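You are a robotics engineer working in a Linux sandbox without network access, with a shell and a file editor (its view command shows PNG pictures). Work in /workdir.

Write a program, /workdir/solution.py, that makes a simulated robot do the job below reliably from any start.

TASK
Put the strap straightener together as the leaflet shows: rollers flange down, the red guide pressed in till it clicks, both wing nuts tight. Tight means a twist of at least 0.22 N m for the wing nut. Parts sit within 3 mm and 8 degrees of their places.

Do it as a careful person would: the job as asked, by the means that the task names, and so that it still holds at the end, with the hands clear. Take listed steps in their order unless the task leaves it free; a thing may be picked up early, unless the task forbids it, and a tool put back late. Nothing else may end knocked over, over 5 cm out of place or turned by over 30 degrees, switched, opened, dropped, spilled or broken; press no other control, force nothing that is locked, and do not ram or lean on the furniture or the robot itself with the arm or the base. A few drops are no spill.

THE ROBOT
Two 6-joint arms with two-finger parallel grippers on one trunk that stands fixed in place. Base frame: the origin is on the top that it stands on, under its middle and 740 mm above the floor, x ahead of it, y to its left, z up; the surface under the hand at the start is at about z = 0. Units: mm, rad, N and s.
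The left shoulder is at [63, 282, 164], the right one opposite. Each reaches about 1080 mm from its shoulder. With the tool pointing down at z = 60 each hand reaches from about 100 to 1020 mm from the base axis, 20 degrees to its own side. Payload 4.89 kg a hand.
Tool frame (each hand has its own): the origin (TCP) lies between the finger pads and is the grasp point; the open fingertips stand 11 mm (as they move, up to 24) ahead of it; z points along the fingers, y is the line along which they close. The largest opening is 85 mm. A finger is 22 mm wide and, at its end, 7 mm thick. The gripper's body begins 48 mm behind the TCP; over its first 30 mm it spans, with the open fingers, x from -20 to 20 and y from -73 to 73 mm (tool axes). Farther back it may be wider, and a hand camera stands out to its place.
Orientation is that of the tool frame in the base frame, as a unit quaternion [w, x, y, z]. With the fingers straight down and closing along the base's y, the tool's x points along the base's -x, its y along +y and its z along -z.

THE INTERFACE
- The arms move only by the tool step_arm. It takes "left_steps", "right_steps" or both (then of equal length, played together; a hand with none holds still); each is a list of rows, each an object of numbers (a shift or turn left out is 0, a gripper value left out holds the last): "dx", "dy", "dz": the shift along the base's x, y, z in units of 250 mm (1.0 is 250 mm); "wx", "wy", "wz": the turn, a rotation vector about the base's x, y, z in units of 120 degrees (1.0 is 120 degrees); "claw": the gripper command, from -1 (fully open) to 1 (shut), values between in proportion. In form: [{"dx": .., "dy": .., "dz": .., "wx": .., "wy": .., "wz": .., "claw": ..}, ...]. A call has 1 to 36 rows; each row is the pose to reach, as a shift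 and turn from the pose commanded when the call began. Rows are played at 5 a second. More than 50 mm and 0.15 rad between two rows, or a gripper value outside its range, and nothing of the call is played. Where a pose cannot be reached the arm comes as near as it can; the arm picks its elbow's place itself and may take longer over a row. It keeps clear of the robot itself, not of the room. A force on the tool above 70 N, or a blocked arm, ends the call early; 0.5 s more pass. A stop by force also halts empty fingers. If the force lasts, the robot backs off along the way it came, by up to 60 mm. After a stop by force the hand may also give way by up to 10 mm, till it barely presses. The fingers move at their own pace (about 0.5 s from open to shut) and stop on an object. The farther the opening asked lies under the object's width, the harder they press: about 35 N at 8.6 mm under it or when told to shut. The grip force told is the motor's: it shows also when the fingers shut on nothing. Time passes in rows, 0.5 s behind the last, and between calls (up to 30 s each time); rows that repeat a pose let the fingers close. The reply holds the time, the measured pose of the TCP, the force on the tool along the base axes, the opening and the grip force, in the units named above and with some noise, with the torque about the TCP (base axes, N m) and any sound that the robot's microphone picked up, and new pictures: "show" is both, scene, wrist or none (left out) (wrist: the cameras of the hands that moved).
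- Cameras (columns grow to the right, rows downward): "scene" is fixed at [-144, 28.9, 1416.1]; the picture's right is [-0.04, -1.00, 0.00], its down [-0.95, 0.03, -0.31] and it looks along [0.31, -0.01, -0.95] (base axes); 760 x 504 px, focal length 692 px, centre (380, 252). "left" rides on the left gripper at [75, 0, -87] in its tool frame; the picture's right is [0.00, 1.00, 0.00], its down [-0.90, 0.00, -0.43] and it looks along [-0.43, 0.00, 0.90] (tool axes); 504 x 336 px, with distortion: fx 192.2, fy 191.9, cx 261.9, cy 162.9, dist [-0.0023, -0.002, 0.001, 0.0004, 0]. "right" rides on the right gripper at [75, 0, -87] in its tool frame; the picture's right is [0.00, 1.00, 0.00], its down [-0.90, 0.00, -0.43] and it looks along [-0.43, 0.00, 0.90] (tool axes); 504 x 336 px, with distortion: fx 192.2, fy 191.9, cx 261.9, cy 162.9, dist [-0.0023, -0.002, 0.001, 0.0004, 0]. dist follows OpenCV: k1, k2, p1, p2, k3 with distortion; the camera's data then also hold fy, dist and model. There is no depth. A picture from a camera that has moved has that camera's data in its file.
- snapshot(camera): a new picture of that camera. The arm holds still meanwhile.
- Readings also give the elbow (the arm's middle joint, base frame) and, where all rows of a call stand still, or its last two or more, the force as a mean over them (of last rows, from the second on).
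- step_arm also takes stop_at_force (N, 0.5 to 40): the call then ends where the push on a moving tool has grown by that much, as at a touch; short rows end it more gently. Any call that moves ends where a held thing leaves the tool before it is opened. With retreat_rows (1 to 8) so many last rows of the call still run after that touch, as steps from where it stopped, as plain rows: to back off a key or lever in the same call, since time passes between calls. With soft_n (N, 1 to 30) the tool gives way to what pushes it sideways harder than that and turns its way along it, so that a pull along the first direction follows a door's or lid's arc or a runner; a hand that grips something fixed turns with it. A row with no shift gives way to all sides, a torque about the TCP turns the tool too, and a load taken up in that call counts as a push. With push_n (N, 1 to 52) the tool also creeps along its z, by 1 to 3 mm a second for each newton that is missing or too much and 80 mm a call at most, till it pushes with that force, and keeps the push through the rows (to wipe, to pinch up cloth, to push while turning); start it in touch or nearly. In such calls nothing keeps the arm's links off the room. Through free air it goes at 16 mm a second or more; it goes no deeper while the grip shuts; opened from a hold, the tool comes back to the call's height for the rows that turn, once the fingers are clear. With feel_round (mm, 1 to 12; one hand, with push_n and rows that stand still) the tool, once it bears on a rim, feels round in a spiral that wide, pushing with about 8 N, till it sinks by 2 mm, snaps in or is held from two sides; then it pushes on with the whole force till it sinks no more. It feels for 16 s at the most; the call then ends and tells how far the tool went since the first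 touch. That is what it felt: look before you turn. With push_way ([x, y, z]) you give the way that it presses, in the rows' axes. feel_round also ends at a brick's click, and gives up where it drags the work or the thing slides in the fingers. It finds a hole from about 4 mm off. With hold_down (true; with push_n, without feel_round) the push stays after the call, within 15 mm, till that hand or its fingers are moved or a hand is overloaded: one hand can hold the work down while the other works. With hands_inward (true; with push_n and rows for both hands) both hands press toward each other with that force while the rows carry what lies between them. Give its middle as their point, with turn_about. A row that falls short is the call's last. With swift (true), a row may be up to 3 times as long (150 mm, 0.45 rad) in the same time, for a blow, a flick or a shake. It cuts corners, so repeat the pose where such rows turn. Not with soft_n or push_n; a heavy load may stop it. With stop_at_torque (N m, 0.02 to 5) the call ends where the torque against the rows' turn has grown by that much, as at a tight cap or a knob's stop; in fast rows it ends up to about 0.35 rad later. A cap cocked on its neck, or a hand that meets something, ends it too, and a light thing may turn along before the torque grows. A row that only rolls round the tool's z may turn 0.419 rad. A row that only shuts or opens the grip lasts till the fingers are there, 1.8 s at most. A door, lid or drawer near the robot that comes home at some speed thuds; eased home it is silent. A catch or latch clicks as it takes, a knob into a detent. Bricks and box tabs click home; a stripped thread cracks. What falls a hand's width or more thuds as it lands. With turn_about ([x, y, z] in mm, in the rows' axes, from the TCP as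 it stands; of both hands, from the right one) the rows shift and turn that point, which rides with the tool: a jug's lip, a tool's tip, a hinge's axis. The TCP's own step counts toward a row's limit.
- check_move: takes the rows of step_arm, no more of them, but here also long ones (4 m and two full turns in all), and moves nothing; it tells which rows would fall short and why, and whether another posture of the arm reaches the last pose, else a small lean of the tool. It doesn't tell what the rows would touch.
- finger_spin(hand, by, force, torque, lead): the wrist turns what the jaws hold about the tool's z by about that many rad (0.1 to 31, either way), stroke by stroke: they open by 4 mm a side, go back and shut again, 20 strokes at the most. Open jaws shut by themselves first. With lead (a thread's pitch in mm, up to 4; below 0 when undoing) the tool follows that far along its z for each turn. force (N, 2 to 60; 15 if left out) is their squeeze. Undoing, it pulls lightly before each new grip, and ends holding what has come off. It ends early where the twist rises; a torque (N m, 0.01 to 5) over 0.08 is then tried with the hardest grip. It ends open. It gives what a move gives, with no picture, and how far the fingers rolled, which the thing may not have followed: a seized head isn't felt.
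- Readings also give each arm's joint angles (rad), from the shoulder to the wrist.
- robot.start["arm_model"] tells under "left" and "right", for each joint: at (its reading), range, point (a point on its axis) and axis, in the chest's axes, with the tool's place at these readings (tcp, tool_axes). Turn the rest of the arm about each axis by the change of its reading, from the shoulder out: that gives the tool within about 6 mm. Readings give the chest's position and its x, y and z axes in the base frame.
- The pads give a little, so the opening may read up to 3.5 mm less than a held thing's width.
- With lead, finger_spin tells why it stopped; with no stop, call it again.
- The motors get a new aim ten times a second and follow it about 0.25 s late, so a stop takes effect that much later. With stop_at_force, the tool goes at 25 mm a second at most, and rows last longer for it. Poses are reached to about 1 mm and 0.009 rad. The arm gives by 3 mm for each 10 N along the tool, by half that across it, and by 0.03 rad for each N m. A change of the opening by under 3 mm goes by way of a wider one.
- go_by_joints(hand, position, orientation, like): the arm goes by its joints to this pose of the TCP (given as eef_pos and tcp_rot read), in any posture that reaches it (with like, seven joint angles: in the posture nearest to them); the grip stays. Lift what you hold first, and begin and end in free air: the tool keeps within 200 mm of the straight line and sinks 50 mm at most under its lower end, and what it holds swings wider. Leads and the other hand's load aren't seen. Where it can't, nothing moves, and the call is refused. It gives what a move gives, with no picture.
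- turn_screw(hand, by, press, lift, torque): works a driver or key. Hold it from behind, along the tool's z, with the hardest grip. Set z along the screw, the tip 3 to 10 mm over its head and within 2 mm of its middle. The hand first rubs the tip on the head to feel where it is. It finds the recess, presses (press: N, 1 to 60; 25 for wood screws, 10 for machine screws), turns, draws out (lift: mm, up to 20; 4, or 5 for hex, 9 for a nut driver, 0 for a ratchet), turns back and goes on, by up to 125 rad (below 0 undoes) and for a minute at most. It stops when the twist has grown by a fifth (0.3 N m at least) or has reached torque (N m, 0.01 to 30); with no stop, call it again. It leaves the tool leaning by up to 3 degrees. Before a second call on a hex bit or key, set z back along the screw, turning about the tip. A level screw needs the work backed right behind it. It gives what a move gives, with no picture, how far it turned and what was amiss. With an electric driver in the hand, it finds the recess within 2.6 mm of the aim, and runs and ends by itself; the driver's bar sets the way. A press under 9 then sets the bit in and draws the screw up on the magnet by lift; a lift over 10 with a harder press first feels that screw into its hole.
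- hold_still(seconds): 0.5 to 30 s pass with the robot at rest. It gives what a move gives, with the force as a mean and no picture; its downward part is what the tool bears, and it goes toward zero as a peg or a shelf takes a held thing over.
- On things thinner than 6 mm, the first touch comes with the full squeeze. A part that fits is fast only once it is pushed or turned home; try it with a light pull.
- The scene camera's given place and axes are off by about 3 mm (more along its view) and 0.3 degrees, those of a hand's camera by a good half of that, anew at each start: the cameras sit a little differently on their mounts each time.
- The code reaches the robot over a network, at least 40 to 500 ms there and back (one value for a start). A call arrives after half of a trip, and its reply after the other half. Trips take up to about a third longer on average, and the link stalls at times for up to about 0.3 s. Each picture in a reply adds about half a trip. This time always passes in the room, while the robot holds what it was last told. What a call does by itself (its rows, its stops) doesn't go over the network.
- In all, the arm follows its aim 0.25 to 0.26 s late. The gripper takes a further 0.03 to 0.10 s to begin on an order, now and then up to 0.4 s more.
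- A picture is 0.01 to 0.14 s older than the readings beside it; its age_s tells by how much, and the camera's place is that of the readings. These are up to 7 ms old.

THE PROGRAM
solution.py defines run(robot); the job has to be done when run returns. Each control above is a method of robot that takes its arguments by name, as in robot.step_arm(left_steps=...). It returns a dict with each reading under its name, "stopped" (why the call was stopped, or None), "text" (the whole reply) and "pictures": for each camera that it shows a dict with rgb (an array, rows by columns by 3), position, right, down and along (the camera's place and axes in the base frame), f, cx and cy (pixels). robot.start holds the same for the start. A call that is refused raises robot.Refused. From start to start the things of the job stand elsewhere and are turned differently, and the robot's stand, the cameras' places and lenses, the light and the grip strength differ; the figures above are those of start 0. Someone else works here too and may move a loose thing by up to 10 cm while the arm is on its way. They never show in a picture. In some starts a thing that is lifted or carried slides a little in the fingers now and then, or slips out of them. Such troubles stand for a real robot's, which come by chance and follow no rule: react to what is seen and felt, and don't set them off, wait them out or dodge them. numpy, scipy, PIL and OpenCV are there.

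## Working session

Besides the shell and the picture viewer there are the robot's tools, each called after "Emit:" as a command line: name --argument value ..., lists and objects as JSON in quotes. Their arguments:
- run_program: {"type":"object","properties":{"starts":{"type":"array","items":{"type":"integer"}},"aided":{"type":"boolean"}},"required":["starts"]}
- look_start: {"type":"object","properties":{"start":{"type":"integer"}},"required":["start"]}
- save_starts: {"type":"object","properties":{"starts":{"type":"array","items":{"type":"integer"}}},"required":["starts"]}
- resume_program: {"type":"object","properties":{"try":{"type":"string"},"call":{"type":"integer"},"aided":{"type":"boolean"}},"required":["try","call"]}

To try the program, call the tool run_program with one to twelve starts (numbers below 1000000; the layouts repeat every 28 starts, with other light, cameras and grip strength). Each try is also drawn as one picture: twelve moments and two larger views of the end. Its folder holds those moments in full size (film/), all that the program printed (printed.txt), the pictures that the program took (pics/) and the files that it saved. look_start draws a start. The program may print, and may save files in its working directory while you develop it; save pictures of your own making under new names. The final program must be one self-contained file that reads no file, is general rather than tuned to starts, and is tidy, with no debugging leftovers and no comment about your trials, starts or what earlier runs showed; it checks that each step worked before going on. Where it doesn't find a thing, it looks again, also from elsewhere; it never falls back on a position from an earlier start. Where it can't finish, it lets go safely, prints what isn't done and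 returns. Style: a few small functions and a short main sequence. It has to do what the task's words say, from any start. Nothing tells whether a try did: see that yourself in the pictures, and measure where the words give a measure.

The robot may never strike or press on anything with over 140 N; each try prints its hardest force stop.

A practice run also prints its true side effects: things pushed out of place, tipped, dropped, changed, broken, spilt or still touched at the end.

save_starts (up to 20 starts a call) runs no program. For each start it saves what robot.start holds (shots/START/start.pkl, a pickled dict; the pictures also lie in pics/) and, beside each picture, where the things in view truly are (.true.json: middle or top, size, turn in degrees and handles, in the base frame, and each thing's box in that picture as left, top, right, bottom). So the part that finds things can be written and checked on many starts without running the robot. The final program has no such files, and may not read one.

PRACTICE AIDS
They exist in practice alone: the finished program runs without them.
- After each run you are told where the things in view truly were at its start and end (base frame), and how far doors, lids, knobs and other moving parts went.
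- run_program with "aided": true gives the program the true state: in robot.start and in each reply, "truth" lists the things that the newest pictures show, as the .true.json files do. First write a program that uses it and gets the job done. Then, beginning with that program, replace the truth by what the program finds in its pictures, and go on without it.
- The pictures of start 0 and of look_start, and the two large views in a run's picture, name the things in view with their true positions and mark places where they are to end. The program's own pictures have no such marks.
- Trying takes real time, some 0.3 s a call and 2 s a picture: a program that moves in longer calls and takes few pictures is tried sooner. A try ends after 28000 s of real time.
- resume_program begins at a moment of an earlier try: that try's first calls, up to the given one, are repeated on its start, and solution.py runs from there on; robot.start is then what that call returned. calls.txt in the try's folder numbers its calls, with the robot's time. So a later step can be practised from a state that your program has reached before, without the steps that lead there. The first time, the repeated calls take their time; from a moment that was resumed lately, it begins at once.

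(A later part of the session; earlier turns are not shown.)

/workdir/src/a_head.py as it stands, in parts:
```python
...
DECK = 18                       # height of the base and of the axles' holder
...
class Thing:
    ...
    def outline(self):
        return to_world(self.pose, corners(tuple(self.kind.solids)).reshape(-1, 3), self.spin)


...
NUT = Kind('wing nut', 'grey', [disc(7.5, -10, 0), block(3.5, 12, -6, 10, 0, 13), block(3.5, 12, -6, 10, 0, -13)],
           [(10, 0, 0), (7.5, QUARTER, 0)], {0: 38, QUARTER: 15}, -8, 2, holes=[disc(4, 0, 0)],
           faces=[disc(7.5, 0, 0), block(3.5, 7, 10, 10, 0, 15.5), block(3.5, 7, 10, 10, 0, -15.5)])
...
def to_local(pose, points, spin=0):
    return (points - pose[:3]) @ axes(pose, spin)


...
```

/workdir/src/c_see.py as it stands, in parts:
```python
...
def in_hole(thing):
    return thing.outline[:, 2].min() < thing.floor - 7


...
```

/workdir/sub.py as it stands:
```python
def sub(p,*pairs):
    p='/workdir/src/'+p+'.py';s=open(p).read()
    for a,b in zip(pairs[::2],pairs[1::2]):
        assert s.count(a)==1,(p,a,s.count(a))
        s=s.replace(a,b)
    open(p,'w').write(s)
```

```bash
cd /workdir && cat src/d_job.py
```

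```text
# ---------------------------------------------------------------- choosing grasps

TILTS = np.arange(-5, 6) * np.pi / 16


@dataclass
class Grasp:
    """A way to hold a part, with the hand's poses that take it so and the part's poses that it may be brought to."""
    width: float        # of the part between the fingers
    play: float         # by which they open wider
    hold: np.ndarray    # the part's pose in the hand
    picks: list
    goals: list
    cost: float = 0


@dataclass
class Move:
    """A way to take a part to its seat or, with no seat, to a better position on the table."""
    part: Thing
    seat: Seat
    grasp: Grasp
    pick: tuple         # the hand's pose at the part
    place: tuple        # the hand's pose at the goal
    cost: float


def facings(part, spin):
    """The yaws of a hand that grips the part at this spin, by the tilt that the part has as seen from that hand."""
    yaw, tilt = part.pose[3:]
    if part.lying:
        ways = (0, np.pi) if part.kind in (AXLE, SPACER) else (0,)     # these are alike at both ends
        return [(tilt, yaw + np.array(ways)), (-tilt, yaw + np.pi + np.array(ways))] if spin == part.spin else []
    yaws = yaw - spin + np.arange(part.kind.turns) * 2 * np.pi / part.kind.turns
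    return [(0, yaws)] if part.upright else [(np.pi, yaws), (-np.pi, yaws)]


def hand_on(part, yaw, lean, tilt, width):
    """The hand's pose that grips the part, whose tilt seen from the hand is lean."""
    bite = part.kind.bite + max(0, 11 * abs(np.sin(lean - tilt)) - 3)
    tips = to_world(np.r_[part.pose[:3], yaw, lean], [0, 0, bite if abs(lean) < 3 else -bite])
    tips[2] = max(tips[2] - 4 * part.lying, part.floor + 0.5 + 11 * abs(np.sin(tilt)))
    return backed(np.r_[tips, yaw, tilt], finger_reach(width))


def hand_for(goal, hold):
    """The hand's pose that brings the held part to the goal."""
    pose = goal - np.r_[0, 0, 0, hold[3:]]
    pose[:3] -= axes(pose) @ hold[:3]
    return pose


def seat_goals(seat, base, spin):
    return [seat.on(base).pose + [0, 0, 0, k * 2 * np.pi / seat.kind.turns - spin, 0] for k in range(seat.kind.turns)]


def table_goals(spots, height, tilt):
    """A part that is laid down points along the table, so that a hand can lean over it from either end."""
    steps = (2, 3, 4, 8, 9, 10) if abs(np.sin(tilt)) > 0.5 else range(12)
    return [np.r_[spot[:2], height, step * np.pi / 6, tilt] for spot in spots for step in steps]


def turned_goals(kind, spots, spin, lean):
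    """A part is stood upright, one quarter turn at a time."""
    height, tilt, _ = next(rest for rest in kind.rests[1:] if rest[2] == spin) if abs(lean) > 3 else kind.rests[0]
    return table_goals(spots, height, np.copysign(tilt, lean))


def aligned_grasps(part, goals_for, tilts=TILTS):
    """Grasps that leave the part's lower end free.  The hand tilts on the way by as much as the part must."""
    for spin, width in part.kind.grips.items():
        for lean, yaws in facings(part, spin):
            goals = goals_for(spin, lean)
            for tilt in tilts:
                if goals and abs(tilt + goals[0][4] - lean) < 1.07:
                    picks = [hand_on(part, yaw, lean, tilt, width) for yaw in yaws]
                    yield Grasp(width, 14, np.r_[to_local(picks[0], part.pose[:3]), 0, lean - tilt], picks, goals)


def plain_grasps(part, spots):
    """Grasps from above that need little room, to put the part down elsewhere as it lies."""
    floor, count = part.outline[:, 2].min(), 4 if part.lying or part.kind.turns <= 2 else 12
    goals = table_goals(spots, part.pose[2] - floor, part.pose[4])
    for turn in np.arange(count) * 2 * np.pi / count:
        yaw = part.pose[3] + turn
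        along = axes([0, 0, 0, yaw, 0])
        length, width, _ = np.ptp(part.outline @ along, axis=0)
        for side, tilt in product((-1, 0, 1), TILTS[3:8:2]) if width < 60 and goals else ():
            tips = part.pose[:3] + side * (15 if length > 40 else 5) * along[:, 0]
            tips[2] = max(tips[2] - 6, floor + 0.5 + 11 * abs(np.sin(tilt)))
            pick = backed(np.r_[tips, yaw, tilt], finger_reach(width))
            hold = np.r_[to_local(pick, part.pose[:3]), -turn, part.pose[4] - tilt]
            yield Grasp(width, 8, hold, [pick], goals, 40 + 4 * abs(side))


def moves(bench, part, grasps, seat=None):
    """The moves with these grasps for which there is room."""
    def roomy(poses, opening, failures=(), at_base=False):
        repeats = [sum(np.linalg.norm(wrap(pose - miss)[3:]) < 0.45 for miss in failures) for pose in poses]
        costs = bench.crowding(poses, opening, part, at_base) + 15 * np.array(repeats)
        return [(tuple(pose), cost) for pose, cost in zip(poses, costs) if cost < 100]

    for grasp in grasps:
        picks = roomy(grasp.picks, grasp.width + grasp.play, bench.failures(part), part in bench.strays)
        places = picks and roomy([hand_for(goal, grasp.hold) for goal in grasp.goals], grasp.width + 5, at_base=bool(seat))
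        yield from (Move(part, seat, grasp, pick, place, grasp.cost + a + b) for (pick, a), (place, b) in product(picks, places))


def options(bench, part, seat):
    """Groups of moves for the part; a later group is for when nothing of the earlier one is in reach."""
    kind, spots = part.kind, bench.free_spots(part)[:3]
    direct = moves(bench, part, aligned_grasps(part, lambda spin, _: seat_goals(seat, bench.base, spin),
                                               [0] if kind is NUT else TILTS), seat)
    turning = moves(bench, part, aligned_grasps(part, lambda spin, lean: turned_goals(kind, spots, spin, lean)))
    aside = moves(bench, part, plain_grasps(part, spots))
    if part in bench.strays:
        settled = kind is seat.kind and part.upright and abs(part.outline[:, 2].min() - DECK) < 3
        return [direct, aside] if settled else [aside]
    return [direct, aside] if part.upright else [chain(direct if kind is AXLE else turning, aside)]


def ranked(arms, group):
    """The moves with the arms that they may suit: the better ones first, but with few changes of arm."""
    strain = lru_cache(None)(lambda arm, pose: arm.strain(np.array(pose)))
    yaw = lru_cache(None)(lambda arm, pose: arm.unwound(np.array(pose))[3])

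    def cost(arm, move):
        turning = abs(yaw(arm, move.pick) - arm.pose[3]) + abs(yaw(arm, move.place) - yaw(arm, move.pick))
        view = 20 * max(0, move.pick[4]) ** 2   # tilted this way, the camera sees the part at a glancing angle
        return move.cost + strain(arm, move.pick) + strain(arm, move.place) + view + 0.3 * turning + 6 * arm.parked
    choices = [(cost(arm, move), arm, move) for move in group for arm in arms]
    choices.sort(key=lambda choice: (choice[0] // 15, choice[1].parked, choice[0]))
    return [(arm, move) for total, arm, move in choices if total < 150 + move.grasp.cost]


def plan(bench, part, seat):
    """The best move that is in reach; the arm for it is made ready."""
    can_pick = lru_cache(None)(lambda arm, pose: arm.route([backed(np.array(pose), 70), np.array(pose)], TRAVEL))
    can_place = lru_cache(None)(lambda arm, pose: arm.route([raised(np.array(pose), 60), np.array(pose)], TRAVEL))
    with bench.trying(part, part.pose):
        for arm, move in chain.from_iterable(ranked(bench.arms, group) for group in options(bench, part, seat)):
            bench.use(arm)
            if can_pick(arm, move.pick) and can_place(arm, move.place):
                return replace(move, pick=arm.unwound(np.array(move.pick)), place=np.array(move.place))
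        raise Trouble('no grasp is in reach')


# ---------------------------------------------------------------- the steps

AIMS = (0, 0), (0, 0), (2, 0), (-1, 1.7), (-1, -1.7)    # where to feel for a seat, one after the other
HUB = 73.5      # height of the tool with the fingertips round a nut, just clear of the cover
WOUND = 2.3     # how far the wrist turns either way
TIGHT = 0.36    # N m, with a margin for the noise of the reading


def approach(bench, move, *distances):
    """Brings the open hand to these distances from the part."""
    if not bench.arm.calibrated:
        bench.calibrate()
    bench.arm.grip(move.grasp.width + move.grasp.play)
    bench.arm.travel([backed(move.pick, distance) for distance in distances])


def choose(bench, seat):
    """The part to move next: one that lies on the base, or else one for the seat, seen from close by."""
    if bench.strays and len(bench.failures(bench.strays[0])) < 8:
        return bench.strays[0]
    part = bench.find(seat.kind)
    if likelihood(part) < 0.8:      # one picture would not tell on what it stands
        return part
    move = plan(bench, part, seat)
    with bench.trying(part, move.pick):
        approach(bench, move, 70)
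        return bench.refind(part)


def pick_up(bench, move):
    """Takes a last look at the part, grips it and lifts it."""
    arm, grasp = bench.arm, move.grasp
    approach(bench, move, 70, 27)
    part = fit(move.part, bench.bare([bench.look()], move.part.kind), pull=0.01)
    bench.forget(move.part)
    if part.score < 0.25:
        raise Trouble('the part has gone')
    move.pick += part.pose - move.part.pose
    arm.settle(backed(move.pick, 27), grasp.play / 5.5)
    arm.go(move.pick, stride=9, exact=True, slack=3, stop_at_force=8)
    grasp.hold[:3] = to_local(arm.pose, part.pose[:3]) * [1, 0, 1]
    bench.handled.add(part.kind)
    if not max(3, grasp.width - 6) < arm.grip(0) < grasp.width + 4:
        raise Trouble('the fingers did not close on the part')
    arm.rise(CARRY)


def set_down(arm, pose):
    """Lowers the held part till it touches."""
    arm.travel([raised(pose, 14)], CARRY)
    arm.go(raised(arm.unwound(pose), -2), stride=4, slack=16, stop_at_force=3)


def insert(bench, move):
    """Lowers the held part into its seat, feeling for it."""
    arm, seat, hold = bench.arm, move.seat, move.grasp.hold
    if seat.kind is NUT:    # with the wrist wound back for screwing
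        move.place[3] = arm.wrist(move.place)[1] + WOUND
    turn = move.place[3] - seat.on(bench.base).pose[3]
    arm.travel([np.r_[move.place[:2], CARRY, move.place[3:]]], CARRY)
    seat.visited = True
    for aim in AIMS:
        held = Thing(seat.kind, np.r_[to_world(arm.pose, hold[:3]), arm.pose[3], 0], -turn)
        if not bench.track_base([bench.look()], [held, replace(held, pose=raised(held.pose, -7))]):
            raise Trouble('the base is not where it was')
        seated = arm.unwound(hand_for(seat.on(bench.base).pose + [0, 0, 0, turn, 0], hold))
        arm.settle(seated + [*aim, seat.depth + 11, 0, 0], 1)
        told = arm.press(10, 4)
        short = arm.pose[2] - seated[2]
        home = short < max(4, seat.depth / 2) or (short < 9 and 'it sank' in told)
        if home and seat.kind is GUIDE:
            told += arm.press(25, 1)
            home = 'snap' in told or arm.pose[2] < seated[2] - 1
        if home:
            return
        arm.rise(CARRY)
    raise Trouble('the part does not go in')


def feel_for_nut(bench, seat):
    """Closes the fingers round the stud.  Tells whether a nut is on it."""
    arm, pose = bench.arm, np.r_[seat.on(bench.base).pose[:2], HUB, 0, 0]
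    pose[3] = arm.wrist(pose)[1] + WOUND
    arm.grip(52)
    arm.travel([raised(pose, 40)])
    seat.visited = not arm.go(pose, stride=9, exact=True, slack=45, stop_at_force=5) and arm.grip(0) > 12
    if not seat.visited:
        let_go(arm)
    return seat.visited


def tighten(arm):
    """Screws the held nut down by half turns.  The fingers grip across the hub, so that their edges bear on the wings."""
    for _ in range(20):
        stopped = arm.roll(max(arm.pose[3] - np.pi, arm.bearing - WOUND), 0, 0.16, stop_at_torque=0.25)
        by_the_tips = arm.opening > 33
        if arm.opening < 12:
            raise Trouble('the fingers have lost the nut')
        for _ in range(6 if stopped and not by_the_tips else 0):
            arm.roll(arm.pose[3] - 0.1, 0, 0.05)
            if arm.twist() > TIGHT and arm.opening > 12:
                return
        across = arm.pose[3] + QUARTER * by_the_tips
        arm.roll(across + (arm.bearing + WOUND + 0.3 - across) // np.pi * np.pi, 48, 0.4, sink=arm.pose[2] - HUB)
    raise Trouble('the nut does not come tight')


def let_go(arm):
    arm.grip(arm.opening + 5)
    if arm.pose[2] < CARRY - 5:
        arm.rise(CARRY)


def bring(bench, seat):
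    """Takes a part to the seat, or only to a better position on the table.  Tells whether it is in the seat."""
    move = plan(bench, choose(bench, seat), seat)
    with bench.trying(move.part, move.pick):
        pick_up(bench, move)
    arm = bench.arm
    try:
        if move.seat:
            insert(bench, move)
        else:
            set_down(arm, move.place)
    except Trouble:
        if arm.opening > max(3, move.grasp.width - 6):
            arm.rise(CARRY)
            set_down(arm, move.pick)
        raise
    return bool(move.seat)


def mount(bench, seat):
    """One try at the seat.  Tells whether the part was both felt and seen to be home."""
    on_stud = seat.kind is NUT and seat.visited and not bench.strays and feel_for_nut(bench, seat)
    if not on_stud and not bring(bench, seat):
        return False
    if seat.kind is NUT:
        tighten(bench.arm)
    seat.filled = True
    let_go(bench.arm)
    views = [bench.look()]
    return bench.track_base(views) and (seat.kind is NUT or bench.shows(seat, views))


def assemble(bench):
    """Fills the seats in order.  It takes stock after each setback and after each step of the leaflet."""
    setbacks, sure = 0, True
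    while setbacks < 24:
        try:
            if not sure:
                let_go(bench.arm)
                bench.survey()
            empty = [seat for seat in bench.seats if not seat.filled]
            if not empty:
                return
            worked = mount(bench, empty[0])
            sure = worked and not empty[0].ends_step
        except (Trouble, bench.robot.Refused) as trouble:
            print(trouble)
            worked = sure = False
        setbacks += not worked


def run(robot):
    bench = Bench(robot)
    try:
        bench.find_base()
        bench.sweep(bench.arm)
        assemble(bench)
        let_go(bench.arm)
        bench.arm.rise(170)
    except (Trouble, robot.Refused) as trouble:
        print(trouble)
    missing = [seat.kind.name for seat in bench.seats if not seat.filled]
    print('Not done: ' + ', '.join(missing) if missing else 'The straightener is put together.')
```

```bash
cd /workdir && cat src/z_dev.py src/t_drop.py; cat sm ev sub.py off.py ds.py; cat t25.py t30.py t35.py; ls runs
```

```text
import pickle,sys,time
LOG=open('log.txt','w');DATA=[];CLOCK=[0];B=[]
def log(*a): print('%6.1f'%CLOCK[0],*a,file=LOG,flush=True)
def f1(a): return np.round(np.r_[a[:3],np.degrees(a[3:])],1).tolist()
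def ds(t): return '%s(%.0f,%.0f,%.0f y%.0f t%.0f s%.0f) %.2f'%(t.kind.name[:3],*t.pose[:3],*np.degrees(t.pose[3:]),np.degrees(t.spin),t.score)
def caller():
    f=sys._getframe(2);out=[]
    while f:
        n=f.f_code.co_name
        if n not in ('run','_run','<module>','<lambda>','<genexpr>','<listcomp>','wrapped','fill','mount','bring','w') and f.f_code.co_filename.endswith('solution.py'): out.append(n)
        f=f.f_back
    return '/'.join(out[::-1])
class Spy:
    def __init__(s,r): s.r=r;s.start=r.start;s.Refused=r.Refused;s.last={};s.checks=0
    def __getattr__(s,name):
        def wrapped(**k):
            o=getattr(s.r,name)(**k);CLOCK[0]=o.get('clock',CLOCK[0])
            if name=='check_move': s.checks+=1;return o
            if name=='snapshot':
                h=k['camera'];p=dict(o['pictures'][h]);p['rgb']=cv2.imencode('.png',p['rgb'])[1];b=B[0]
                DATA.append(dict(tag=caller(),hand=h,pic=p,truth=o.get('truth'),reply=s.last,clock=CLOCK[0],mount=b.arm.mount.copy(),base=b.base and b.base.pose.copy(),filled=[x.filled for x in b.seats]))
                held=[(t['name'],np.round(to_local(b.arm.pose,np.array(t['centre'])),1).tolist(),t['tilt']) for t in o.get('truth') or [] if np.linalg.norm(to_local(b.arm.pose,np.array(t['centre']))-[0,0,-20])<25]
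                log('PIC',len(DATA)-1,caller(),f1(b.arm.pose),*held);return o
            s.last={a:b for a,b in o.items() if a!='pictures'}
            h=B[0].arm.name if name=='hold_still' else 'left' if 'left_steps' in k else 'right'
            opts={a:b for a,b in k.items() if not a.endswith('_steps') and a not in ('push_way','hand')}
            extra=[l for l in o['text'].split('\n') if not l.startswith(('clock','left_','right_','chest','stopped in','stops so','hardest')) and 'joints allow' not in l]
            if o['stopped'] or extra or set(opts)-{'stop_at_force'} or 'pick_up/grip' in caller():
                log(h[0],caller(),opts,o[h+'_eef_pos'],'w',o[h+'_width'],'F',o[h+'_contact_force'],(o['stopped'] or '').replace('the commanded pose is now the measured one',''),*extra,'T',o[h+'_torque'])
            return o
        return wrapped
def spy(owner,name,after):
    f=getattr(owner,name) if owner else globals()[name]
    def w(*a,**k): r=f(*a,**k);after(r,*a);return r
    setattr(owner,name,w) if owner else globals().update({name:w})
spy(Bench,'__init__',lambda r,b,*a:B.append(b))
spy(Trouble,'__init__',lambda r,t,*a:log('TROUBLE',caller(),*a))
def _p(m,b,part,seat): log('PLAN',ds(part),b.arm.name,'seat' if m.seat else 'RELAY',f1(m.pick),f1(m.place),'w',m.width,'crowd %.0f'%m.crowding,'checks',b.robot.checks);b.robot.checks=0
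spy(None,'plan',_p)
spy(Bench,'calibrate',lambda r,b:log('CALIB',b.arm.name,round(r,2),b.arm.mount.round(1),f1(b.base.pose)))
spy(Bench,'track_base',lambda r,b,*a:log('TRACK',r,round(b.base.score,2),f1(b.base.pose)))
spy(Bench,'shows',lambda r,b,s,v:log('SHOWS',s.kind.name,len(v),round(r,2)))
spy(Bench,'keep',lambda r,b,*a:log('THINGS',*[ds(t) for t in b.things]))
spy(None,'fit',lambda r,t,*a:caller()=='pick_up' and log('FINE',ds(r),np.round(r.pose-t.pose,2)[[0,1,3]]))
_run=run
def run(robot):
    try: _run(Spy(robot))
    finally: pickle.dump(DATA,open('data.pkl','wb'));log('END cpu %.0f'%time.process_time())

_insert=insert;_done=set();_rng=[]
GROUPS=[(1,3,4,12),(5,7,8,9),(10,11,13),(2,6,14,15)]
def insert(bench,move):
    if not _rng:
        _rng.append(np.random.default_rng(int(abs(bench.robot.start['left_eef_pos'][0]*1000+bench.base.pose[0]*977))));_rng.append(GROUPS[_rng[0].integers(len(GROUPS))]);log('GROUP',_rng[1])
    rng,group=_rng;k=bench.seats.index(move.seat);arm=bench.arm
    if k in group and k not in _done:
        _done.add(k);mode=rng.random()
        if move.seat.kind is NUT: move.place[3]=arm.wrist(move.place)[1]+WOUND
        goal=arm.unwound(np.r_[move.place[:2]+rng.normal(0,1.5,2),CARRY,move.place[3:]])
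        if mode<.25: goal=arm.unwound(arm.pose+(goal-arm.pose)*rng.random())
        else:
            move.seat.visited=True
            if mode>.65: goal[2]=rng.uniform(move.place[2]+move.seat.depth+8,CARRY)
        arm.travel([goal],CARRY);arm.grip(arm.opening+6);arm.grip(0)
        raise Trouble('DROPPED %s %d at %s'%(move.seat.kind.name,k,f1(goal)))
    _insert(bench,move)
#!/bin/bash
# troubles of a run, compactly
for d in runs/$1*; do echo "== $d $(grep -c PIC $d/log.txt) pics, $(tail -1 $d/log.txt|cut -c1-30)"; grep -E "TROUBLE|RELAY|CALIB|TRACK False" $d/log.txt | sed 's/; the commanded pose.*//; s/TROUBLE/!/' | cut -c1-${3:-170} | head -${2:-12}; done
#!/bin/bash
# events of one run: ev RUN from to
awk -v a=${2:-0} -v b=${3:-99999} '$1>=a && $1<=b' runs/$1/log.txt | grep -vE "TRACK True|look_round/looks|calibrate/looks|keep/looks|FINE|refind/look" | sed 's/; the commanded pose.*//; s/the force on the tool changed by as much as was asked/TOUCH/; s/ checks [0-9]*//; s/ T \[.*//' | cut -c1-${4:-200}
def sub(p,*pairs):
    p='/workdir/src/'+p+'.py';s=open(p).read()
    for a,b in zip(pairs[::2],pairs[1::2]):
        assert s.count(a)==1,(p,a,s.count(a))
        s=s.replace(a,b)
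    open(p,'w').write(s)
import ds,types,time,numpy as np,cv2
from mont import mont
import glob
for f in ('a_head','b_arm','c_see','c_bench','d_job'): exec(compile(open(f'/workdir/src/{f}.py').read(),f,'exec'))
MOUNT={}
class FakeRobot:
    def __init__(s,reply): s.start=dict(reply,arm_model={'left':{'point':[[60,420,0]]},'right':{'point':[[60,-420,0]]}})
def mkview(d):
    A=Arm(FakeRobot(d['reply']),d['hand']);A.mount=d['mount'].copy() if 'mount' in d else MOUNT.setdefault((d['run'],d['hand']),np.zeros(3));v=View(d['pic'],A);v.d=d;return v
def truth(d,name): return [t for t in d['truth'] if t['name']==name]
def true_base(d):
    t=truth(d,'straightener base')
    if not t: return None
    p=np.r_[t[0]['centre'][:2],0,np.radians(t[0]['yaw']),0];p[:3]=to_world(p,[12.5,-13.5,0]);return p
def overlay(v,things,S=2,colour=None):
    I=v.d['pic']['rgb'][...,::-1].copy() if colour is None else np.uint8(np.dstack([v.maps[colour]*255]*3))
    I[v.valid==0]=I[v.valid==0]//2+np.uint8([60,0,60]);I=cv2.resize(I,None,fx=S,fy=S,interpolation=cv2.INTER_CUBIC)
    for t in things:
        k=t.kind;up=abs(t.pose[4])<.5
        for sh in v.project(to_world(t.pose,corners((*(up and k.faces or k.solids),*(k.holes if up else ()))),t.spin)):
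            cv2.polylines(I,[cv2.convexHull(np.int32(np.clip((sh+.5)*S-.5,-5000,5000)*8))],True,(0,255,255),1,cv2.LINE_AA,3)
    return I
import pickle,cv2,glob,numpy as np,types
from mont import mont
from geo import proj
def load(run):
    D=pickle.load(open(f'/workdir/runs/{run}/data.pkl','rb'))
    for i,d in enumerate(D): d['pic']['rgb']=cv2.imdecode(d['pic']['rgb'],1);d['run']=run;d['i']=i
    return D
def runs(*pat): return [r.split('/')[-2] for p in pat for r in sorted(glob.glob(f'/workdir/runs/{p}*/data.pkl'))]
def crop(d,X,r=32,img=None):
    u,v=proj(d['pic'],X).round().astype(int);I=d['pic']['rgb'][...,::-1] if img is None else img
    I=cv2.copyMakeBorder(np.ascontiguousarray(I),200,200,200,200,0);return I[v+200-r:v+200+r,u+200-r:u+200+r]
from off import *
import sys
D=ds.load(sys.argv[1]);ims=[]
for i in eval(sys.argv[2]):
    d=D[i];v=mkview(d);I=overlay(v,[],1)
    I=cv2.resize(d['pic']['rgb'][40:300,110:410,::-1],None,fx=1.7,fy=1.7,interpolation=cv2.INTER_CUBIC);cv2.putText(I,str(i),(5,20),0,.7,(0,255,255),2);ims.append(I)
while len(ims)%3: ims.append(ims[0]*0)
cv2.imwrite('v/a.png',np.vstack([np.hstack(ims[i:i+3]) for i in range(0,len(ims),3)]))
import pickle,sys,re,numpy as np,glob
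from off import *
for r in ds.runs(*sys.argv[1:]):
    D=pickle.load(open(f'runs/{r}/data.pkl','rb'))
    L=open(f'runs/{r}/log.txt').read().split('\n')
    for l in L:
        if 'TROUBLE' in l and ('DROPPED' in l or 'left the tool' in l):
            t=float(l.split()[0]);idx=[i for i,d in enumerate(D) if d['clock']>t][:4]
            if not idx: continue
            seen={};b=D[idx[0]]['base']
            for i in idx:
                for x in D[i]['truth'] or []:
                    if x['name'] in('axle','roller','brass spacer','wing nut','strap guide','cover plate'):
                        c=np.array(x['centre']);k=(x['name'],*(c/3).round())
                        if not any(n==x['name'] and np.linalg.norm(c-y)<3 for n,y,_ in seen.values()): seen[k]=(x['name'],c,x)
            out=[]
            for n,c,x in seen.values():
                u=to_local(b,c);usual={'axle':(28,30),'roller':(11,),'brass spacer':(11,),'wing nut':(10,),'strap guide':(17,),'cover plate':(17,)}[n]
                seat=any(np.linalg.norm(u[:2]-s.at[:2])<2.5 and abs(u[2]-s.at[2]+8*(n=='wing nut'))<2 and n.split()[-1][:4] in s.kind.name+' plat' for s in leaflet())
                if (min(abs(c[2]-h) for h in usual)>1.2 or x['tilt']>5) and not (seat and x['tilt']<5): out.append('%s %s t%s'%(n,u.round().astype(int).tolist(),x['tilt']))
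            print(r[4:],idx[0],re.sub(r'.*TROUBLE \S+','',l)[:42],'->',out)
from t32 import *
import time
LEDGES=(DECK,39,46,53)
def under(b,p): return gap(b.base,p[:3]*[1,1,0])
def uncovered(b,views,kind,seat=None):
    things=[s.on(b.base) for s in b.seats if s.filled and s is not seat]+[Thing(POSTS,b.base.pose)]*(kind.colour=='grey')
    return [v.without(things) for v in views]
def on_base(b,kind,views):
    views=uncovered(b,views,kind)
    ways=[way for view in views for patch in patches(kind.colour,view) if under(b,view.on_level(patch[0],40))<25
          for way in guesses(kind,view,patch,LEDGES) if under(b,way.pose)<5 and (kind is not AXLE or way.lying or way.pose[2]-way.floor>20)]
    ways=sorted(ways,key=lambda w:-match(w,views,12))[:6]+[s.on(b.base) for s in b.seats if s.kind is kind and not s.filled]
    ways=[fit(w,views,0.1,0.002,lift=True) for w in ways]
    return sorted(ways,key=lambda w:-match(w,views,12)),views
for g,b,views in groups():
    for s in b.seats: s.filled=s.filled and (s.true or s.kind is GUIDE or g['filled'][13] or (s.kind is AXLE and g['filled'][b.seats.index(s)+5]))
    n=sum(g['filled']);kinds={s.kind for s in b.seats[:n+1] if not s.filled and s.kind is not NUT}
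    t0=time.time();out=[]
    for k in kinds:
        w,V=on_base(b,k,views);w=w[0]
        out.append('%s%s t%.0f %.2f/%.2f'%(k.name[:3],to_local(b.base.pose,w.pose[:3]).round().astype(int).tolist(),np.degrees(w.pose[4]),w.score,match(w,V,12)) if w.score>.2 else k.name[:3]+' -')
    tr=['%s%s t%d'%(n[:3],u.astype(int).tolist(),t) for n,u,t in g['strays']]
    if tr or any('-'!=o[-1] for o in out): print(g['run'][1:3]+'_'+g['run'][9:],g['i'],len(views),'%.0fs'%(time.time()-t0),*out,'|',*tr)
002_start1
004_start0
005_start0
006_start2
007_start2
008_start0
009_start0
010_start0
011_start0
012_start0
013_start0
014_start0
014_start15
014_start25
014_start9
015_start15
016_start15
017_start0
018_start15
018_start23
018_start3
018_start9
019_start1
019_start10
019_start11
019_start12
019_start13
019_start19
019_start2
019_start4
019_start5
019_start6
019_start7
019_start8
020_start0
020_start13
020_start15
020_start9
021_start0
022_start13
022_start7
023_start13
023_start4
023_start7
024_start4
025_start0
025_start1
025_start13
025_start15
025_start2
025_start3
025_start4
025_start5
025_start6
025_start7
025_start8
025_start9
026_start10
026_start11
026_start12
026_start14
026_start15
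026_start16
026_start17
026_start18
026_start19
026_start20
026_start21
026_start22
```

```bash
cd /workdir && python3 - <<'E'
from sub import sub
sub('c_bench',"""                return part if part.score > 0.4 and not in_hole(part) and not (seat and kind is NUT) else None
""","""                loose = part.outline[:, 2].min() > DECK - 7 and not (seat and kind is NUT)
                return part if loose and part.score > 0.4 else None
""")
sub('z_dev',"'w',m.width,'crowd %.0f'%m.crowding","'w',m.grasp.width,'cost %.0f'%m.cost",
"log('SHOWS',s.kind.name,len(v),round(r,2)))","log('SHOWS',s.kind.name,b.seats.index(s),len(v),r) if not r or len(v)==1 else 0)\nspy(Bench,'on_base',lambda r,b,*a:log('ONBASE',ds(r[0]),to_local(b.base.pose,r[0].pose[:3]).round(1),r[1] and b.seats.index(r[1])))\nspy(Bench,'survey',lambda r,b:log('SURVEY',''.join('01'[bool(s.filled)] for s in b.seats),*map(ds,b.strays),'cpu %.0f'%time.process_time()))")
E
sed -i 's/look_round\/looks/survey\/looks/' ev; ./mk z_dev t_drop; cat t32.py | head -40
```

```text
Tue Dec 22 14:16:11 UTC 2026
# seat scores against truth
from off import *
import pickle,sys,collections
TN={'axle':'axle','white roller':'roller','orange roller':'roller','spacer':'brass spacer','guide':'strap guide','cover':'cover plate','wing nut':'wing nut'}
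def groups():
    for f in 'ab':
        for g in pickle.load(open(f'groups_{f}.pkl','rb')):
            for d in g['pics']: d['pic']['rgb']=cv2.imdecode(d['pic']['rgb'],1)
            b=Bench.__new__(Bench);b.seats=leaflet();b.base=Thing(BASE,g['base'].copy());b.things=[];b.overviews=[];b.misses=[]
            used=set()
            for s,f in zip(b.seats,g['filled']):
                hit=[k for k,(n,u,t) in enumerate(g['on']) if n==TN[s.kind.name] and np.linalg.norm(u[:2]-s.at[:2])<3.5 and abs(u[2]-s.at[2]+8*(s.kind is NUT))<3 and t<8]
                s.true=bool(hit);used|=set(hit);s.filled=f
            g['strays']=[x for k,x in enumerate(g['on']) if k not in used]
            yield g,b,[mkview(d) for d in g['pics']]
if __name__=='__main__':
    S=collections.defaultdict(list)
    for g,b,views in groups():
        n=sum(g['filled'])
        for k,s in enumerate(b.seats):
            if s.kind is NUT or (k<5 and b.seats[k+5].filled) or (b.seats[13].filled and k<12) or k>(4 if n<5 else 9 if n<10 else 13): continue
            S[s.kind.name,s.true].append((round(b.shows(s,views),2),g['run'][1:3]+'_'+g['run'][9:],g['i'],k))
    for k,v in sorted(S.items()):
        v=sorted(v,reverse=not k[1]);print(k,len(v),'median',v[len(v)//2][0],*['%.2f/%s/%d/s%d'%x for x in v[:9]])
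```

Emit:
run_program --starts '[10,14,17]' --aided true

```text
start 10: the program ran to its end; ended at 1766 s after 1088 calls; force stops 0; side effects: none; picture: runs/027_start10/film.png
truly, at the start (base frame, mm): straightener base middle [260.0, -28.0, 30.0], turned -90.0 degrees; roller middle [164.0, 14.0, 11.0], turned 57.0 degrees; roller middle [212.0, -279.0, 11.0], turned 0.0 degrees; roller middle [463.0, -8.0, 11.0], turned -45.0 degrees; brass spacer middle [155.0, -184.0, 11.0], turned -91.0 degrees; brass spacer middle [93.0, -78.0, 11.0], turned 145.0 degrees; cover plate middle [366.0, -19.0, 17.0], turned -85.0 degrees; wing nut middle [375.0, -146.0, 10.0], turned 3.0 degrees; wing nut middle [143.0, -121.0, 10.0], turned 158.0 degrees; leaflet middle [602.0, -173.0, 133.0], turned -90.0 degrees; woven hamper middle [600.0, 400.0, 90.0], turned -85.0 degrees; plate rest middle [365.0, -19.0, 7.0], turned -85.0 degrees
truly, at the end (base frame, mm): straightener base middle [260.0, -28.0, 30.0], turned -90.0 degrees; roller middle [351.0, 154.0, 16.0], turned -47.0 degrees; roller middle [274.0, -11.0, 29.0], turned 18.0 degrees; roller middle [377.0, -177.0, 11.0], turned 37.0 degrees; axle middle [274.0, -11.0, 30.0], turned -46.0 degrees; roller middle [357.0, -264.0, 11.0], turned -11.0 degrees; roller middle [246.0, 16.0, 29.0], turned -50.0 degrees; brass spacer middle [155.0, -184.0, 11.0], turned -91.0 degrees; brass spacer middle [93.0, -78.0, 11.0], turned 145.0 degrees; cover plate middle [366.0, -19.0, 17.0], turned -85.0 degrees; wing nut middle [376.0, -142.0, 10.0], turned 8.0 degrees; wing nut middle [143.0, -121.0, 10.0], turned 158.0 degrees; strap guide middle [298.0, -348.0, 17.0], turned -75.0 degrees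; axle holder middle [300.0, 269.0, 10.0], turned -67.0 degrees; plate rest middle [365.0, -19.0, 7.0], turned -85.0 degrees; woven hamper middle [600.0, 400.0, 90.0], turned -85.0 degrees
DROPPED white roller 5 at [245.7, 16.2, 125.0, -89.9, 0.0]
DROPPED white roller 7 at [244.0, -40.3, 125.0, -164.8, -11.2]
the fingers did not close on the part
Not done: white roller, orange roller, white roller, spacer, spacer, guide, cover, wing nut, wing nut

start 14: the program ran to its end; ended at 1809 s after 1117 calls; force stops 0; side effects: none; picture: runs/027_start14/film.png
truly, at the start (base frame, mm): straightener base middle [262.0, 28.0, 30.0], turned -91.0 degrees; roller middle [390.0, 236.0, 11.0], turned 93.0 degrees; roller middle [263.0, -177.0, 11.0], turned 4.0 degrees; roller middle [133.0, -25.0, 11.0], turned 141.0 degrees; roller middle [392.0, -76.0, 11.0], turned -29.0 degrees; roller middle [255.0, 223.0, 11.0], turned 39.0 degrees; brass spacer middle [-2.0, -294.0, 11.0], turned -166.0 degrees; brass spacer middle [340.0, -248.0, 11.0], turned -82.0 degrees; cover plate middle [386.0, 65.0, 17.0], turned -92.0 degrees; wing nut middle [174.0, -106.0, 10.0], turned 80.0 degrees; wing nut middle [404.0, -292.0, 10.0], turned -8.0 degrees; strap guide middle [378.0, -131.0, 17.0], turned -125.0 degrees; leaflet middle [549.0, 6.0, 133.0], turned -91.0 degrees; leaflet middle [609.0, -590.0, 133.0], turned -90.0 degrees; plate rest middle [385.0, 65.0, 7.0], turned -92.0 degrees; woven hamper middle [600.0, 450.0, 90.0], turned -85.0 degrees
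truly, at the end (base frame, mm): straightener base middle [262.0, 28.0, 30.0], turned -91.0 degrees; axle middle [248.0, -41.0, 30.0], turned -91.0 degrees; roller middle [290.0, 359.0, 16.0], turned -167.0 degrees; axle middle [275.0, -13.0, 30.0], turned -89.0 degrees; roller middle [263.0, -177.0, 11.0], turned 4.0 degrees; axle middle [249.0, 15.0, 30.0], turned -75.0 degrees; roller middle [319.0, 238.0, 16.0], turned -167.0 degrees; axle middle [276.0, 43.0, 30.0], turned -77.0 degrees; roller middle [276.0, 43.0, 29.0], turned -70.0 degrees; axle middle [250.0, 71.0, 30.0], turned -52.0 degrees; roller middle [250.0, 71.0, 29.0], turned 20.0 degrees; brass spacer middle [-2.0, -294.0, 11.0], turned -166.0 degrees; brass spacer middle [340.0, -248.0, 11.0], turned -82.0 degrees; cover plate middle [386.0, 65.0, 17.0], turned -92.0 degrees; wing nut middle [174.0, -106.0, 10.0], turned 80.0 degrees; strap guide middle [378.0, -131.0, 17.0], turned -125.0 degrees
DROPPED white roller 5 at [247.8, 70.6, 107.8, 104.4, 0.0]
DROPPED white roller 7 at [248.1, 13.5, 125.0, 74.3, 0.0]
Not done: white roller, orange roller, white roller, spacer, spacer, guide, cover, wing nut, wing nut

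start 17: the program ran to its end; ended at 1941 s after 1126 calls; force stops 0; side effects: none; picture: runs/027_start17/film.png
truly, at the start (base frame, mm): straightener base middle [256.0, -16.0, 30.0], turned -90.0 degrees; roller middle [328.0, 187.0, 11.0], turned 151.0 degrees; roller middle [168.0, -181.0, 11.0], turned -162.0 degrees; roller middle [348.0, 289.0, 11.0], turned 152.0 degrees; roller middle [279.0, -275.0, 11.0], turned -9.0 degrees; roller middle [256.0, 341.0, 11.0], turned -118.0 degrees; brass spacer middle [268.0, -188.0, 11.0], turned 5.0 degrees; brass spacer middle [97.0, -75.0, 11.0], turned -124.0 degrees; cover plate middle [388.0, -50.0, 17.0], turned -99.0 degrees; wing nut middle [126.0, 43.0, 10.0], turned -102.0 degrees; strap guide middle [341.0, -226.0, 17.0], turned -19.0 degrees; woven hamper middle [600.0, 400.0, 90.0], turned -85.0 degrees; leaflet middle [575.0, -162.0, 133.0], turned -91.0 degrees; plate rest middle [387.0, -50.0, 7.0], turned -99.0 degrees
truly, at the end (base frame, mm): straightener base middle [256.0, -16.0, 30.0], turned -90.0 degrees; axle middle [269.0, -56.0, 30.0], turned -123.0 degrees; roller middle [328.0, 187.0, 11.0], turned 151.0 degrees; axle middle [242.0, -28.0, 30.0], turned -120.0 degrees; roller middle [168.0, -181.0, 11.0], turned -162.0 degrees; axle middle [231.0, 195.0, 4.0], turned 31.0 degrees; roller middle [348.0, 289.0, 11.0], turned 152.0 degrees; axle middle [242.0, 28.0, 30.0], turned -89.0 degrees; roller middle [279.0, -275.0, 11.0], turned -9.0 degrees; axle middle [269.0, 0.0, 30.0], turned -106.0 degrees; roller middle [256.0, 341.0, 11.0], turned -118.0 degrees; brass spacer middle [268.0, -188.0, 11.0], turned 5.0 degrees; brass spacer middle [97.0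, -75.0, 11.0], turned -124.0 degrees; cover plate middle [388.0, -50.0, 17.0], turned -99.0 degrees; wing nut middle [126.0, 43.0, 10.0], turned -102.0 degrees; wing nut middle [230.0, -341.0, 10.0], turned 179.0 degrees
DROPPED axle 2 at [234.9, -25.1, 125.0, 149.8, -11.2]
no grasp is in reach
Not done: axle, white roller, orange roller, white roller, orange roller, white roller, spacer, spacer, guide, cover, wing nut, wing nut
```

```bash
cd /workdir; ./ev 027_start10 150 700 220 | head -90
```

```text
 160.4 l assemble/insert/insert/press/step {'push_n': 10, 'feel_round': 4} [245.4, -36.5, 56.0] w 7.9 F [-0.1, -0.5, 0.8] stopped in row 4 (left hand): it sank and bears again, or is held from two sides;  the left tool w
 163.0 PIC 22 assemble/look [244.6, -37.3, 124.6, -74.7, 0.3]
 163.0 SHOWS axle 2 1 True
 163.0 PLAN axl(289,297,28 y142 t0 s0) 0.86 left seat [290.6, 292.7, 53.8, -68.0, -11.2] [275.8, -71.6, 55.8, -59.9, -11.2] w 8 cost 1
 168.7 PLAN axl(289,297,28 y163 t0 s0) 0.81 left seat [290.9, 293.1, 53.8, -62.0, -11.2] [275.8, -71.6, 55.8, -59.9, -11.2] w 8 cost 0
 172.6 PIC 24 assemble/pick_up/look [293.0, 289.2, 79.4, -61.8, -11.6]
 178.6 l assemble/pick_up/grip/step {} [290.1, 292.2, 54.4] w 8.0 F [0.4, -0.2, -0.1] 
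 183.6 PIC 25 assemble/insert/insert/look [275.3, -70.0, 126.3, -59.9, -10.9] ('axle', [1.3, -0.5, -26.5], 0)
 195.4 l assemble/insert/insert/press/step {'push_n': 10, 'feel_round': 4} [276.7, -72.0, 55.7] w 8.0 F [-1.6, 0.4, 0.6] stopped in row 4 (left hand): it sank and bears again, or is held from two sides;  the left tool we
 198.0 PIC 26 assemble/look [277.2, -72.8, 124.4, -59.9, -12.0]
 198.0 SHOWS axle 3 1 True
 198.0 PLAN axl(277,325,28 y-52 t0 s0) 0.79 left seat [281.6, 322.9, 53.8, -22.4, -11.2] [250.8, -97.8, 55.8, -29.9, -11.2] w 8 cost 2
 204.0 PLAN axl(277,325,28 y-67 t0 s0) 0.79 left seat [280.4, 322.3, 53.8, -36.9, -11.2] [250.0, -98.8, 55.8, -44.9, -11.2] w 8 cost 0
 207.8 PIC 28 assemble/pick_up/look [284.7, 319.6, 79.0, -36.8, -11.3]
 213.8 l assemble/pick_up/grip/step {} [280.3, 322.7, 53.4] w 8.0 F [0.7, -0.1, 0.0] 
 218.9 PIC 29 assemble/insert/insert/look [250.2, -102.8, 125.8, -45.0, -11.2] ('axle', [2.0, -0.3, -24.9], 0)
 233.6 l assemble/insert/insert/press/step {'push_n': 10, 'feel_round': 4} [248.2, -99.4, 54.9] w 8.0 F [0.3, 0.8, 0.3] stopped in row 4 (left hand): it sank and bears again, or is held from two sides;  the left tool wen
 236.2 PIC 30 assemble/look [247.0, -101.0, 126.8, -44.6, -11.9]
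 236.2 SHOWS axle 4 1 True
 257.2 THINGS whi(462,-7,10 y-3 t0 s0) 0.78 ora(212,-277,10 y88 t0 s0) 0.79 cov(365,-18,17 y-85 t0 s0) 0.74 whi(164,15,10 y-84 t0 s0) 0.73 whi(206,237,10 y-145 t0 s0) 0.72 spa(93,-77,11 y180 t0 s0) 0.68 win(143,-120,10 y
 257.2 SURVEY 1111100000000000 cpu 30
 257.2 PLAN whi(164,15,10 y-84 t0 s0) 0.73 left seat [163.8, 14.5, 31.5, -128.8, 0.0] [246.2, 16.7, 49.5, -89.9, 0.0] w 32 cost 0
 270.6 PLAN whi(163,15,10 y-84 t0 s0) 0.76 left seat [163.3, 14.7, 31.5, -128.8, 0.0] [246.2, 16.7, 49.5, -89.9, 0.0] w 32 cost 0
 274.3 PIC 37 assemble/pick_up/look [164.2, 12.0, 57.4, -128.7, 0.0]
 280.9 l assemble/pick_up/grip/step {} [162.7, 15.2, 31.4] w 30.8 F [0.0, 0.8, -0.4] 
 287.3 TROUBLE assemble/insert DROPPED white roller 5 at [245.7, 16.2, 125.0, -89.9, 0.0]
 306.7 ONBASE whi(251,-95,29 y-90 t0 s0) 0.00 [55.5  4.4 28.5] None
 306.7 THINGS whi(462,-7,10 y173 t0 s0) 0.78 ora(212,-277,10 y88 t0 s0) 0.80 cov(366,-18,17 y275 t0 s0) 0.76 win(143,-120,10 y249 t0 s0) 0.72 whi(207,237,10 y-145 t0 s0) 0.71 spa(93,-77,11 y-152 t0 s0) 0.67 whi(191,-38,1
 306.7 SURVEY 1111100000000000 cpu 41
 306.7 PLAN whi(462,-7,10 y173 t0 s0) 0.78 left seat [457.4, -6.3, 31.0, -7.2, 11.2] [241.8, 17.9, 49.0, -14.9, 11.2] w 32 cost 4
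 322.0 PLAN whi(463,-7,10 y173 t0 s0) 0.79 left seat [458.3, -6.5, 31.0, -7.2, 11.2] [241.8, 17.9, 49.0, -14.9, 11.2] w 32 cost 4
 325.7 PIC 44 assemble/pick_up/look [453.8, -6.9, 56.7, -7.1, 11.3]
 332.3 l assemble/pick_up/grip/step {} [458.4, -5.7, 31.1] w 30.4 F [0.9, 0.2, -1.2] 
 336.6 PIC 45 assemble/insert/insert/look [241.7, 20.1, 124.9, -14.9, 11.1] ('roller', [0.3, 0.0, -21.4], 0)
 347.6 l assemble/insert/insert/press/step {'push_n': 10, 'feel_round': 4} [241.8, 18.6, 49.1] w 30.4 F [0.8, -2.6, 1.0] stopped in row 4 (left hand): it sank and bears again, or is held from two sides;  the left tool we
 350.6 PIC 46 assemble/look [240.4, 19.4, 124.6, -14.3, 12.0]
 350.6 SHOWS white roller 5 1 True
 350.6 PLAN ora(212,-277,10 y88 t0 s0) 0.80 left seat [212.2, -277.3, 31.5, -91.9, 0.0] [274.4, -11.0, 49.5, -74.8, 0.0] w 32 cost 3
 357.1 PLAN ora(212,-278,10 y88 t0 s0) 0.83 left seat [212.0, -277.9, 31.5, -91.9, 0.0] [274.4, -11.0, 49.5, -74.8, 0.0] w 32 cost 3
 361.2 PIC 48 assemble/pick_up/look [210.7, -279.9, 57.8, -91.8, -0.2]
 367.8 l assemble/pick_up/grip/step {} [212.0, -278.9, 30.6] w 31.9 F [0.3, 1.1, -0.9] 
 372.3 PIC 49 assemble/insert/insert/look [276.4, -11.2, 124.4, -75.1, -0.1] ('roller', [0.0, 0.6, -20.4], 0)
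 390.5 l assemble/insert/insert/press/step {'push_n': 10, 'feel_round': 4} [275.1, -12.5, 48.7] w 31.9 F [0.0, 1.2, 1.8] stopped in row 4 (left hand): it sank and bears again, or is held from two sides;  the left tool we
 393.3 PIC 50 assemble/look [274.3, -12.1, 125.1, -75.0, -0.1]
 393.3 SHOWS orange roller 6 1 True
 393.3 PLAN whi(191,-38,17 y184 t96 s0) 0.64 left RELAY [190.7, -37.8, 33.8, -175.6, 0.0] [260.0, -237.0, 33.9, 240.0, 0.0] w 35.16170492518691 cost 40
 401.6 PLAN whi(190,-38,17 y183 t96 s0) 0.59 left RELAY [190.3, -37.7, 33.8, -176.8, 0.0] [260.0, -237.0, 33.9, 240.0, 0.0] w 35.1617049251869 cost 40
 406.1 PIC 52 assemble/pick_up/look [190.9, -39.9, 59.3, -176.8, -0.1] ('roller', [-0.1, -1.9, -43.3], 96)
 412.3 l assemble/pick_up/grip/step {} [191.0, -38.1, 34.4] w 35.8 F [0.5, -0.1, -0.4] 
 418.9 l assemble/set_down/go/step {'stop_at_force': 3} [261.3, -236.6, 34.6] w 35.8 F [0.1, 0.1, 0.2] stopped in row 5 (left hand): TOUCH
 439.4 ONBASE ora(274,-68,28 y-90 t0 s0) -0.00 [28.1 27.  28.5] 8
 439.4 ONBASE whi(250,-45,29 y-90 t0 s0) -0.00 [ 5.3  3.5 28.5] None
 439.4 THINGS ora(357,-263,10 y176 t0 s0) 0.81 cov(366,-18,17 y-85 t0 s0) 0.74 whi(207,237,10 y-145 t0 s0) 0.72 win(375,-145,10 y-87 t0 s0) 0.74 spa(93,-78,11 y150 t0 s0) 0.68 whi(261,-235,17 y239 t96 s0) 0.69 spa(155,-1
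 439.4 SURVEY 1111111000000000 cpu 62
 439.4 PLAN whi(207,237,10 y-145 t0 s0) 0.72 left seat [211.2, 236.2, 31.0, -10.3, -11.2] [249.0, -35.6, 49.0, 60.2, -11.2] w 32 cost 1
 457.9 PLAN whi(207,238,10 y-14 t0 s0) 0.79 left seat [207.2, 233.6, 31.0, -88.9, -11.2] [242.3, -40.8, 49.0, 195.2, -11.2] w 32 cost 0
 465.2 PIC 59 assemble/pick_up/look [209.5, 230.6, 57.6, -89.1, -11.4]
 471.9 l assemble/pick_up/grip/step {} [206.9, 231.7, 29.7] w 31.5 F [-0.2, -0.7, 0.5] 
 479.2 TROUBLE assemble/insert DROPPED white roller 7 at [244.0, -40.3, 125.0, -164.8, -11.2]
 496.5 ONBASE ora(274,-68,29 y-90 t0 s0) -0.00 [28.1 27.1 28.5] 8
 496.5 ONBASE whi(304,-50,56 y22 t96 s0) 0.12 [10.3 57.  55.7] None
 496.5 THINGS ora(357,-263,10 y115 t0 s0) 0.81 cov(366,-18,17 y275 t0 s0) 0.74 gui(297,-347,16 y-72 t0 s0) 0.79 spa(93,-77,11 y150 t0 s0) 0.67 whi(261,-235,17 y239 t96 s0) 0.68 win(143,-120,10 y249 t0 s0) 0.65 win(375,-1
 496.5 SURVEY 1111111000000000 cpu 75
 496.5 PLAN whi(261,-235,17 y239 t96 s0) 0.68 left RELAY [261.2, -234.8, 34.7, -30.6, 0.0] [350.0, 153.0, 34.8, 330.0, 0.0] w 24.227912865724655 cost 40
 514.9 PLAN whi(261,-235,17 y241 t96 s0) 0.78 left RELAY [260.8, -235.5, 34.7, -29.4, 0.0] [350.0, 153.0, 34.8, 330.0, 0.0] w 24.227912865724633 cost 40
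 521.3 PIC 66 assemble/pick_up/look [259.0, -235.9, 61.0, -29.5, 0.4]
 527.3 l assemble/pick_up/grip/step {} [261.6, -236.2, 33.9] w 21.4 F [-0.7, -0.1, -0.1] 
 534.5 l assemble/set_down/go/step {'stop_at_force': 3} [351.5, 153.5, 34.3] w 21.4 F [-0.3, -0.6, 0.4] stopped in row 5 (left hand): TOUCH
 557.9 ONBASE ora(274,-68,29 y-90 t0 s0) -0.00 [28.1 27.2 28.5] 8
 557.9 ONBASE whi(251,-43,29 y-90 t0 s0) -0.00 [ 3.5  4.7 28.5] None
 557.9 THINGS cov(366,-18,17 y275 t0 s0) 0.72 whi(350,154,17 y240 t96 s0) 0.74 spa(93,-78,11 y58 t0 s0) 0.68 whi(321,-53,10 y-96 t180 s0) 0.70 win(143,-119,10 y249 t0 s0) 0.59 axl(512,460,4 y93 t90 s0) 0.72 axl(518,388,4
 557.9 SURVEY 1111111000000000 cpu 88
 557.9 PLAN whi(321,-53,10 y-96 t180 s0) 0.70 left RELAY [321.1, -53.2, 27.6, -6.3, 0.0] [380.0, -176.9, 27.6, 360.0, 0.0] w 35.16170492518691 cost 48
 579.6 PLAN whi(322,-54,10 y-96 t180 s0) 0.72 left RELAY [321.9, -53.5, 27.6, -6.3, 0.0] [380.0, -176.9, 27.6, 360.0, 0.0] w 35.16170492518691 cost 51
 596.7 PIC 73 assemble/pick_up/look [322.7, -52.0, 53.9, -6.1, -0.1] ('roller', [-0.4, -2.1, -42.9], 180)
 603.2 l assemble/pick_up/grip/step {} [322.4, -53.4, 27.3] w 33.9 F [0.2, 0.1, 0.8] 
 609.0 l assemble/set_down/go/step {'stop_at_force': 3} [378.6, -176.9, 31.3] w 33.9 F [1.0, 0.0, 0.2] stopped in row 4 (left hand): TOUCH
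 630.3 ONBASE ora(274,-68,29 y-90 t0 s0) -0.00 [28.3 27.1 28.5] 8
 630.3 ONBASE whi(252,-41,29 y-90 t0 s0) -0.00 [ 1.9  5.  28.5] None
 630.3 THINGS cov(366,-17,17 y-85 t0 s0) 0.75 ora(357,-263,10 y-70 t0 s0) 0.81 whi(350,154,17 y-120 t96 s0) 0.77 gui(298,-346,16 y-76 t0 s0) 0.74 whi(377,-176,10 y-19 t180 s0) 0.80 spa(93,-77,11 y12 t0 s0) 0.68 win(143,-
 630.3 SURVEY 1111111000000000 cpu 121
 630.3 PLAN whi(377,-176,10 y-19 t180 s0) 0.80 left RELAY [367.3, -190.0, 29.4, -124.4, -45.0] [251.4, 168.3, 35.1, 60.0, 39.3] w 32 cost 0
 654.5 PLAN whi(377,-176,10 y-153 t180 s0) 0.75 left RELAY [368.0, -189.9, 29.4, -123.3, -45.0] [251.4, 168.3, 35.1, 60.0, 39.3] w 32 cost 0
 671.2 PIC 80 assemble/pick_up/look [356.4, -206.7, 49.3, -123.2, -44.9]
 677.8 l assemble/pick_up/grip/step {} [368.7, -189.1, 29.8] w 36.3 F [0.3, 0.5, 2.4] 
 677.8 TROUBLE assemble/pick_up the fingers did not close on the part
 699.2 ONBASE ora(273,-67,29 y-90 t0 s0) -0.00 [28.  27.  28.6] 8
 699.2 ONBASE whi(251,-44,29 y-90 t0 s0) -0.00 [ 4.3  4.7 28.5] None
 699.2 THINGS cov(366,-18,17 y-85 t0 s0) 0.76 whi(377,-176,10 y-125 t180 s0) 0.79 whi(350,154,17 y240 t96 s0) 0.75 win(143,-120,10 y248 t0 s0) 0.67 spa(93,-77,11 y12 t0 s0) 0.66 win(377,-141,10 y-82 t0 s0) 0.67 spa(155,-
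 699.2 SURVEY 1111111000000000 cpu 155
```

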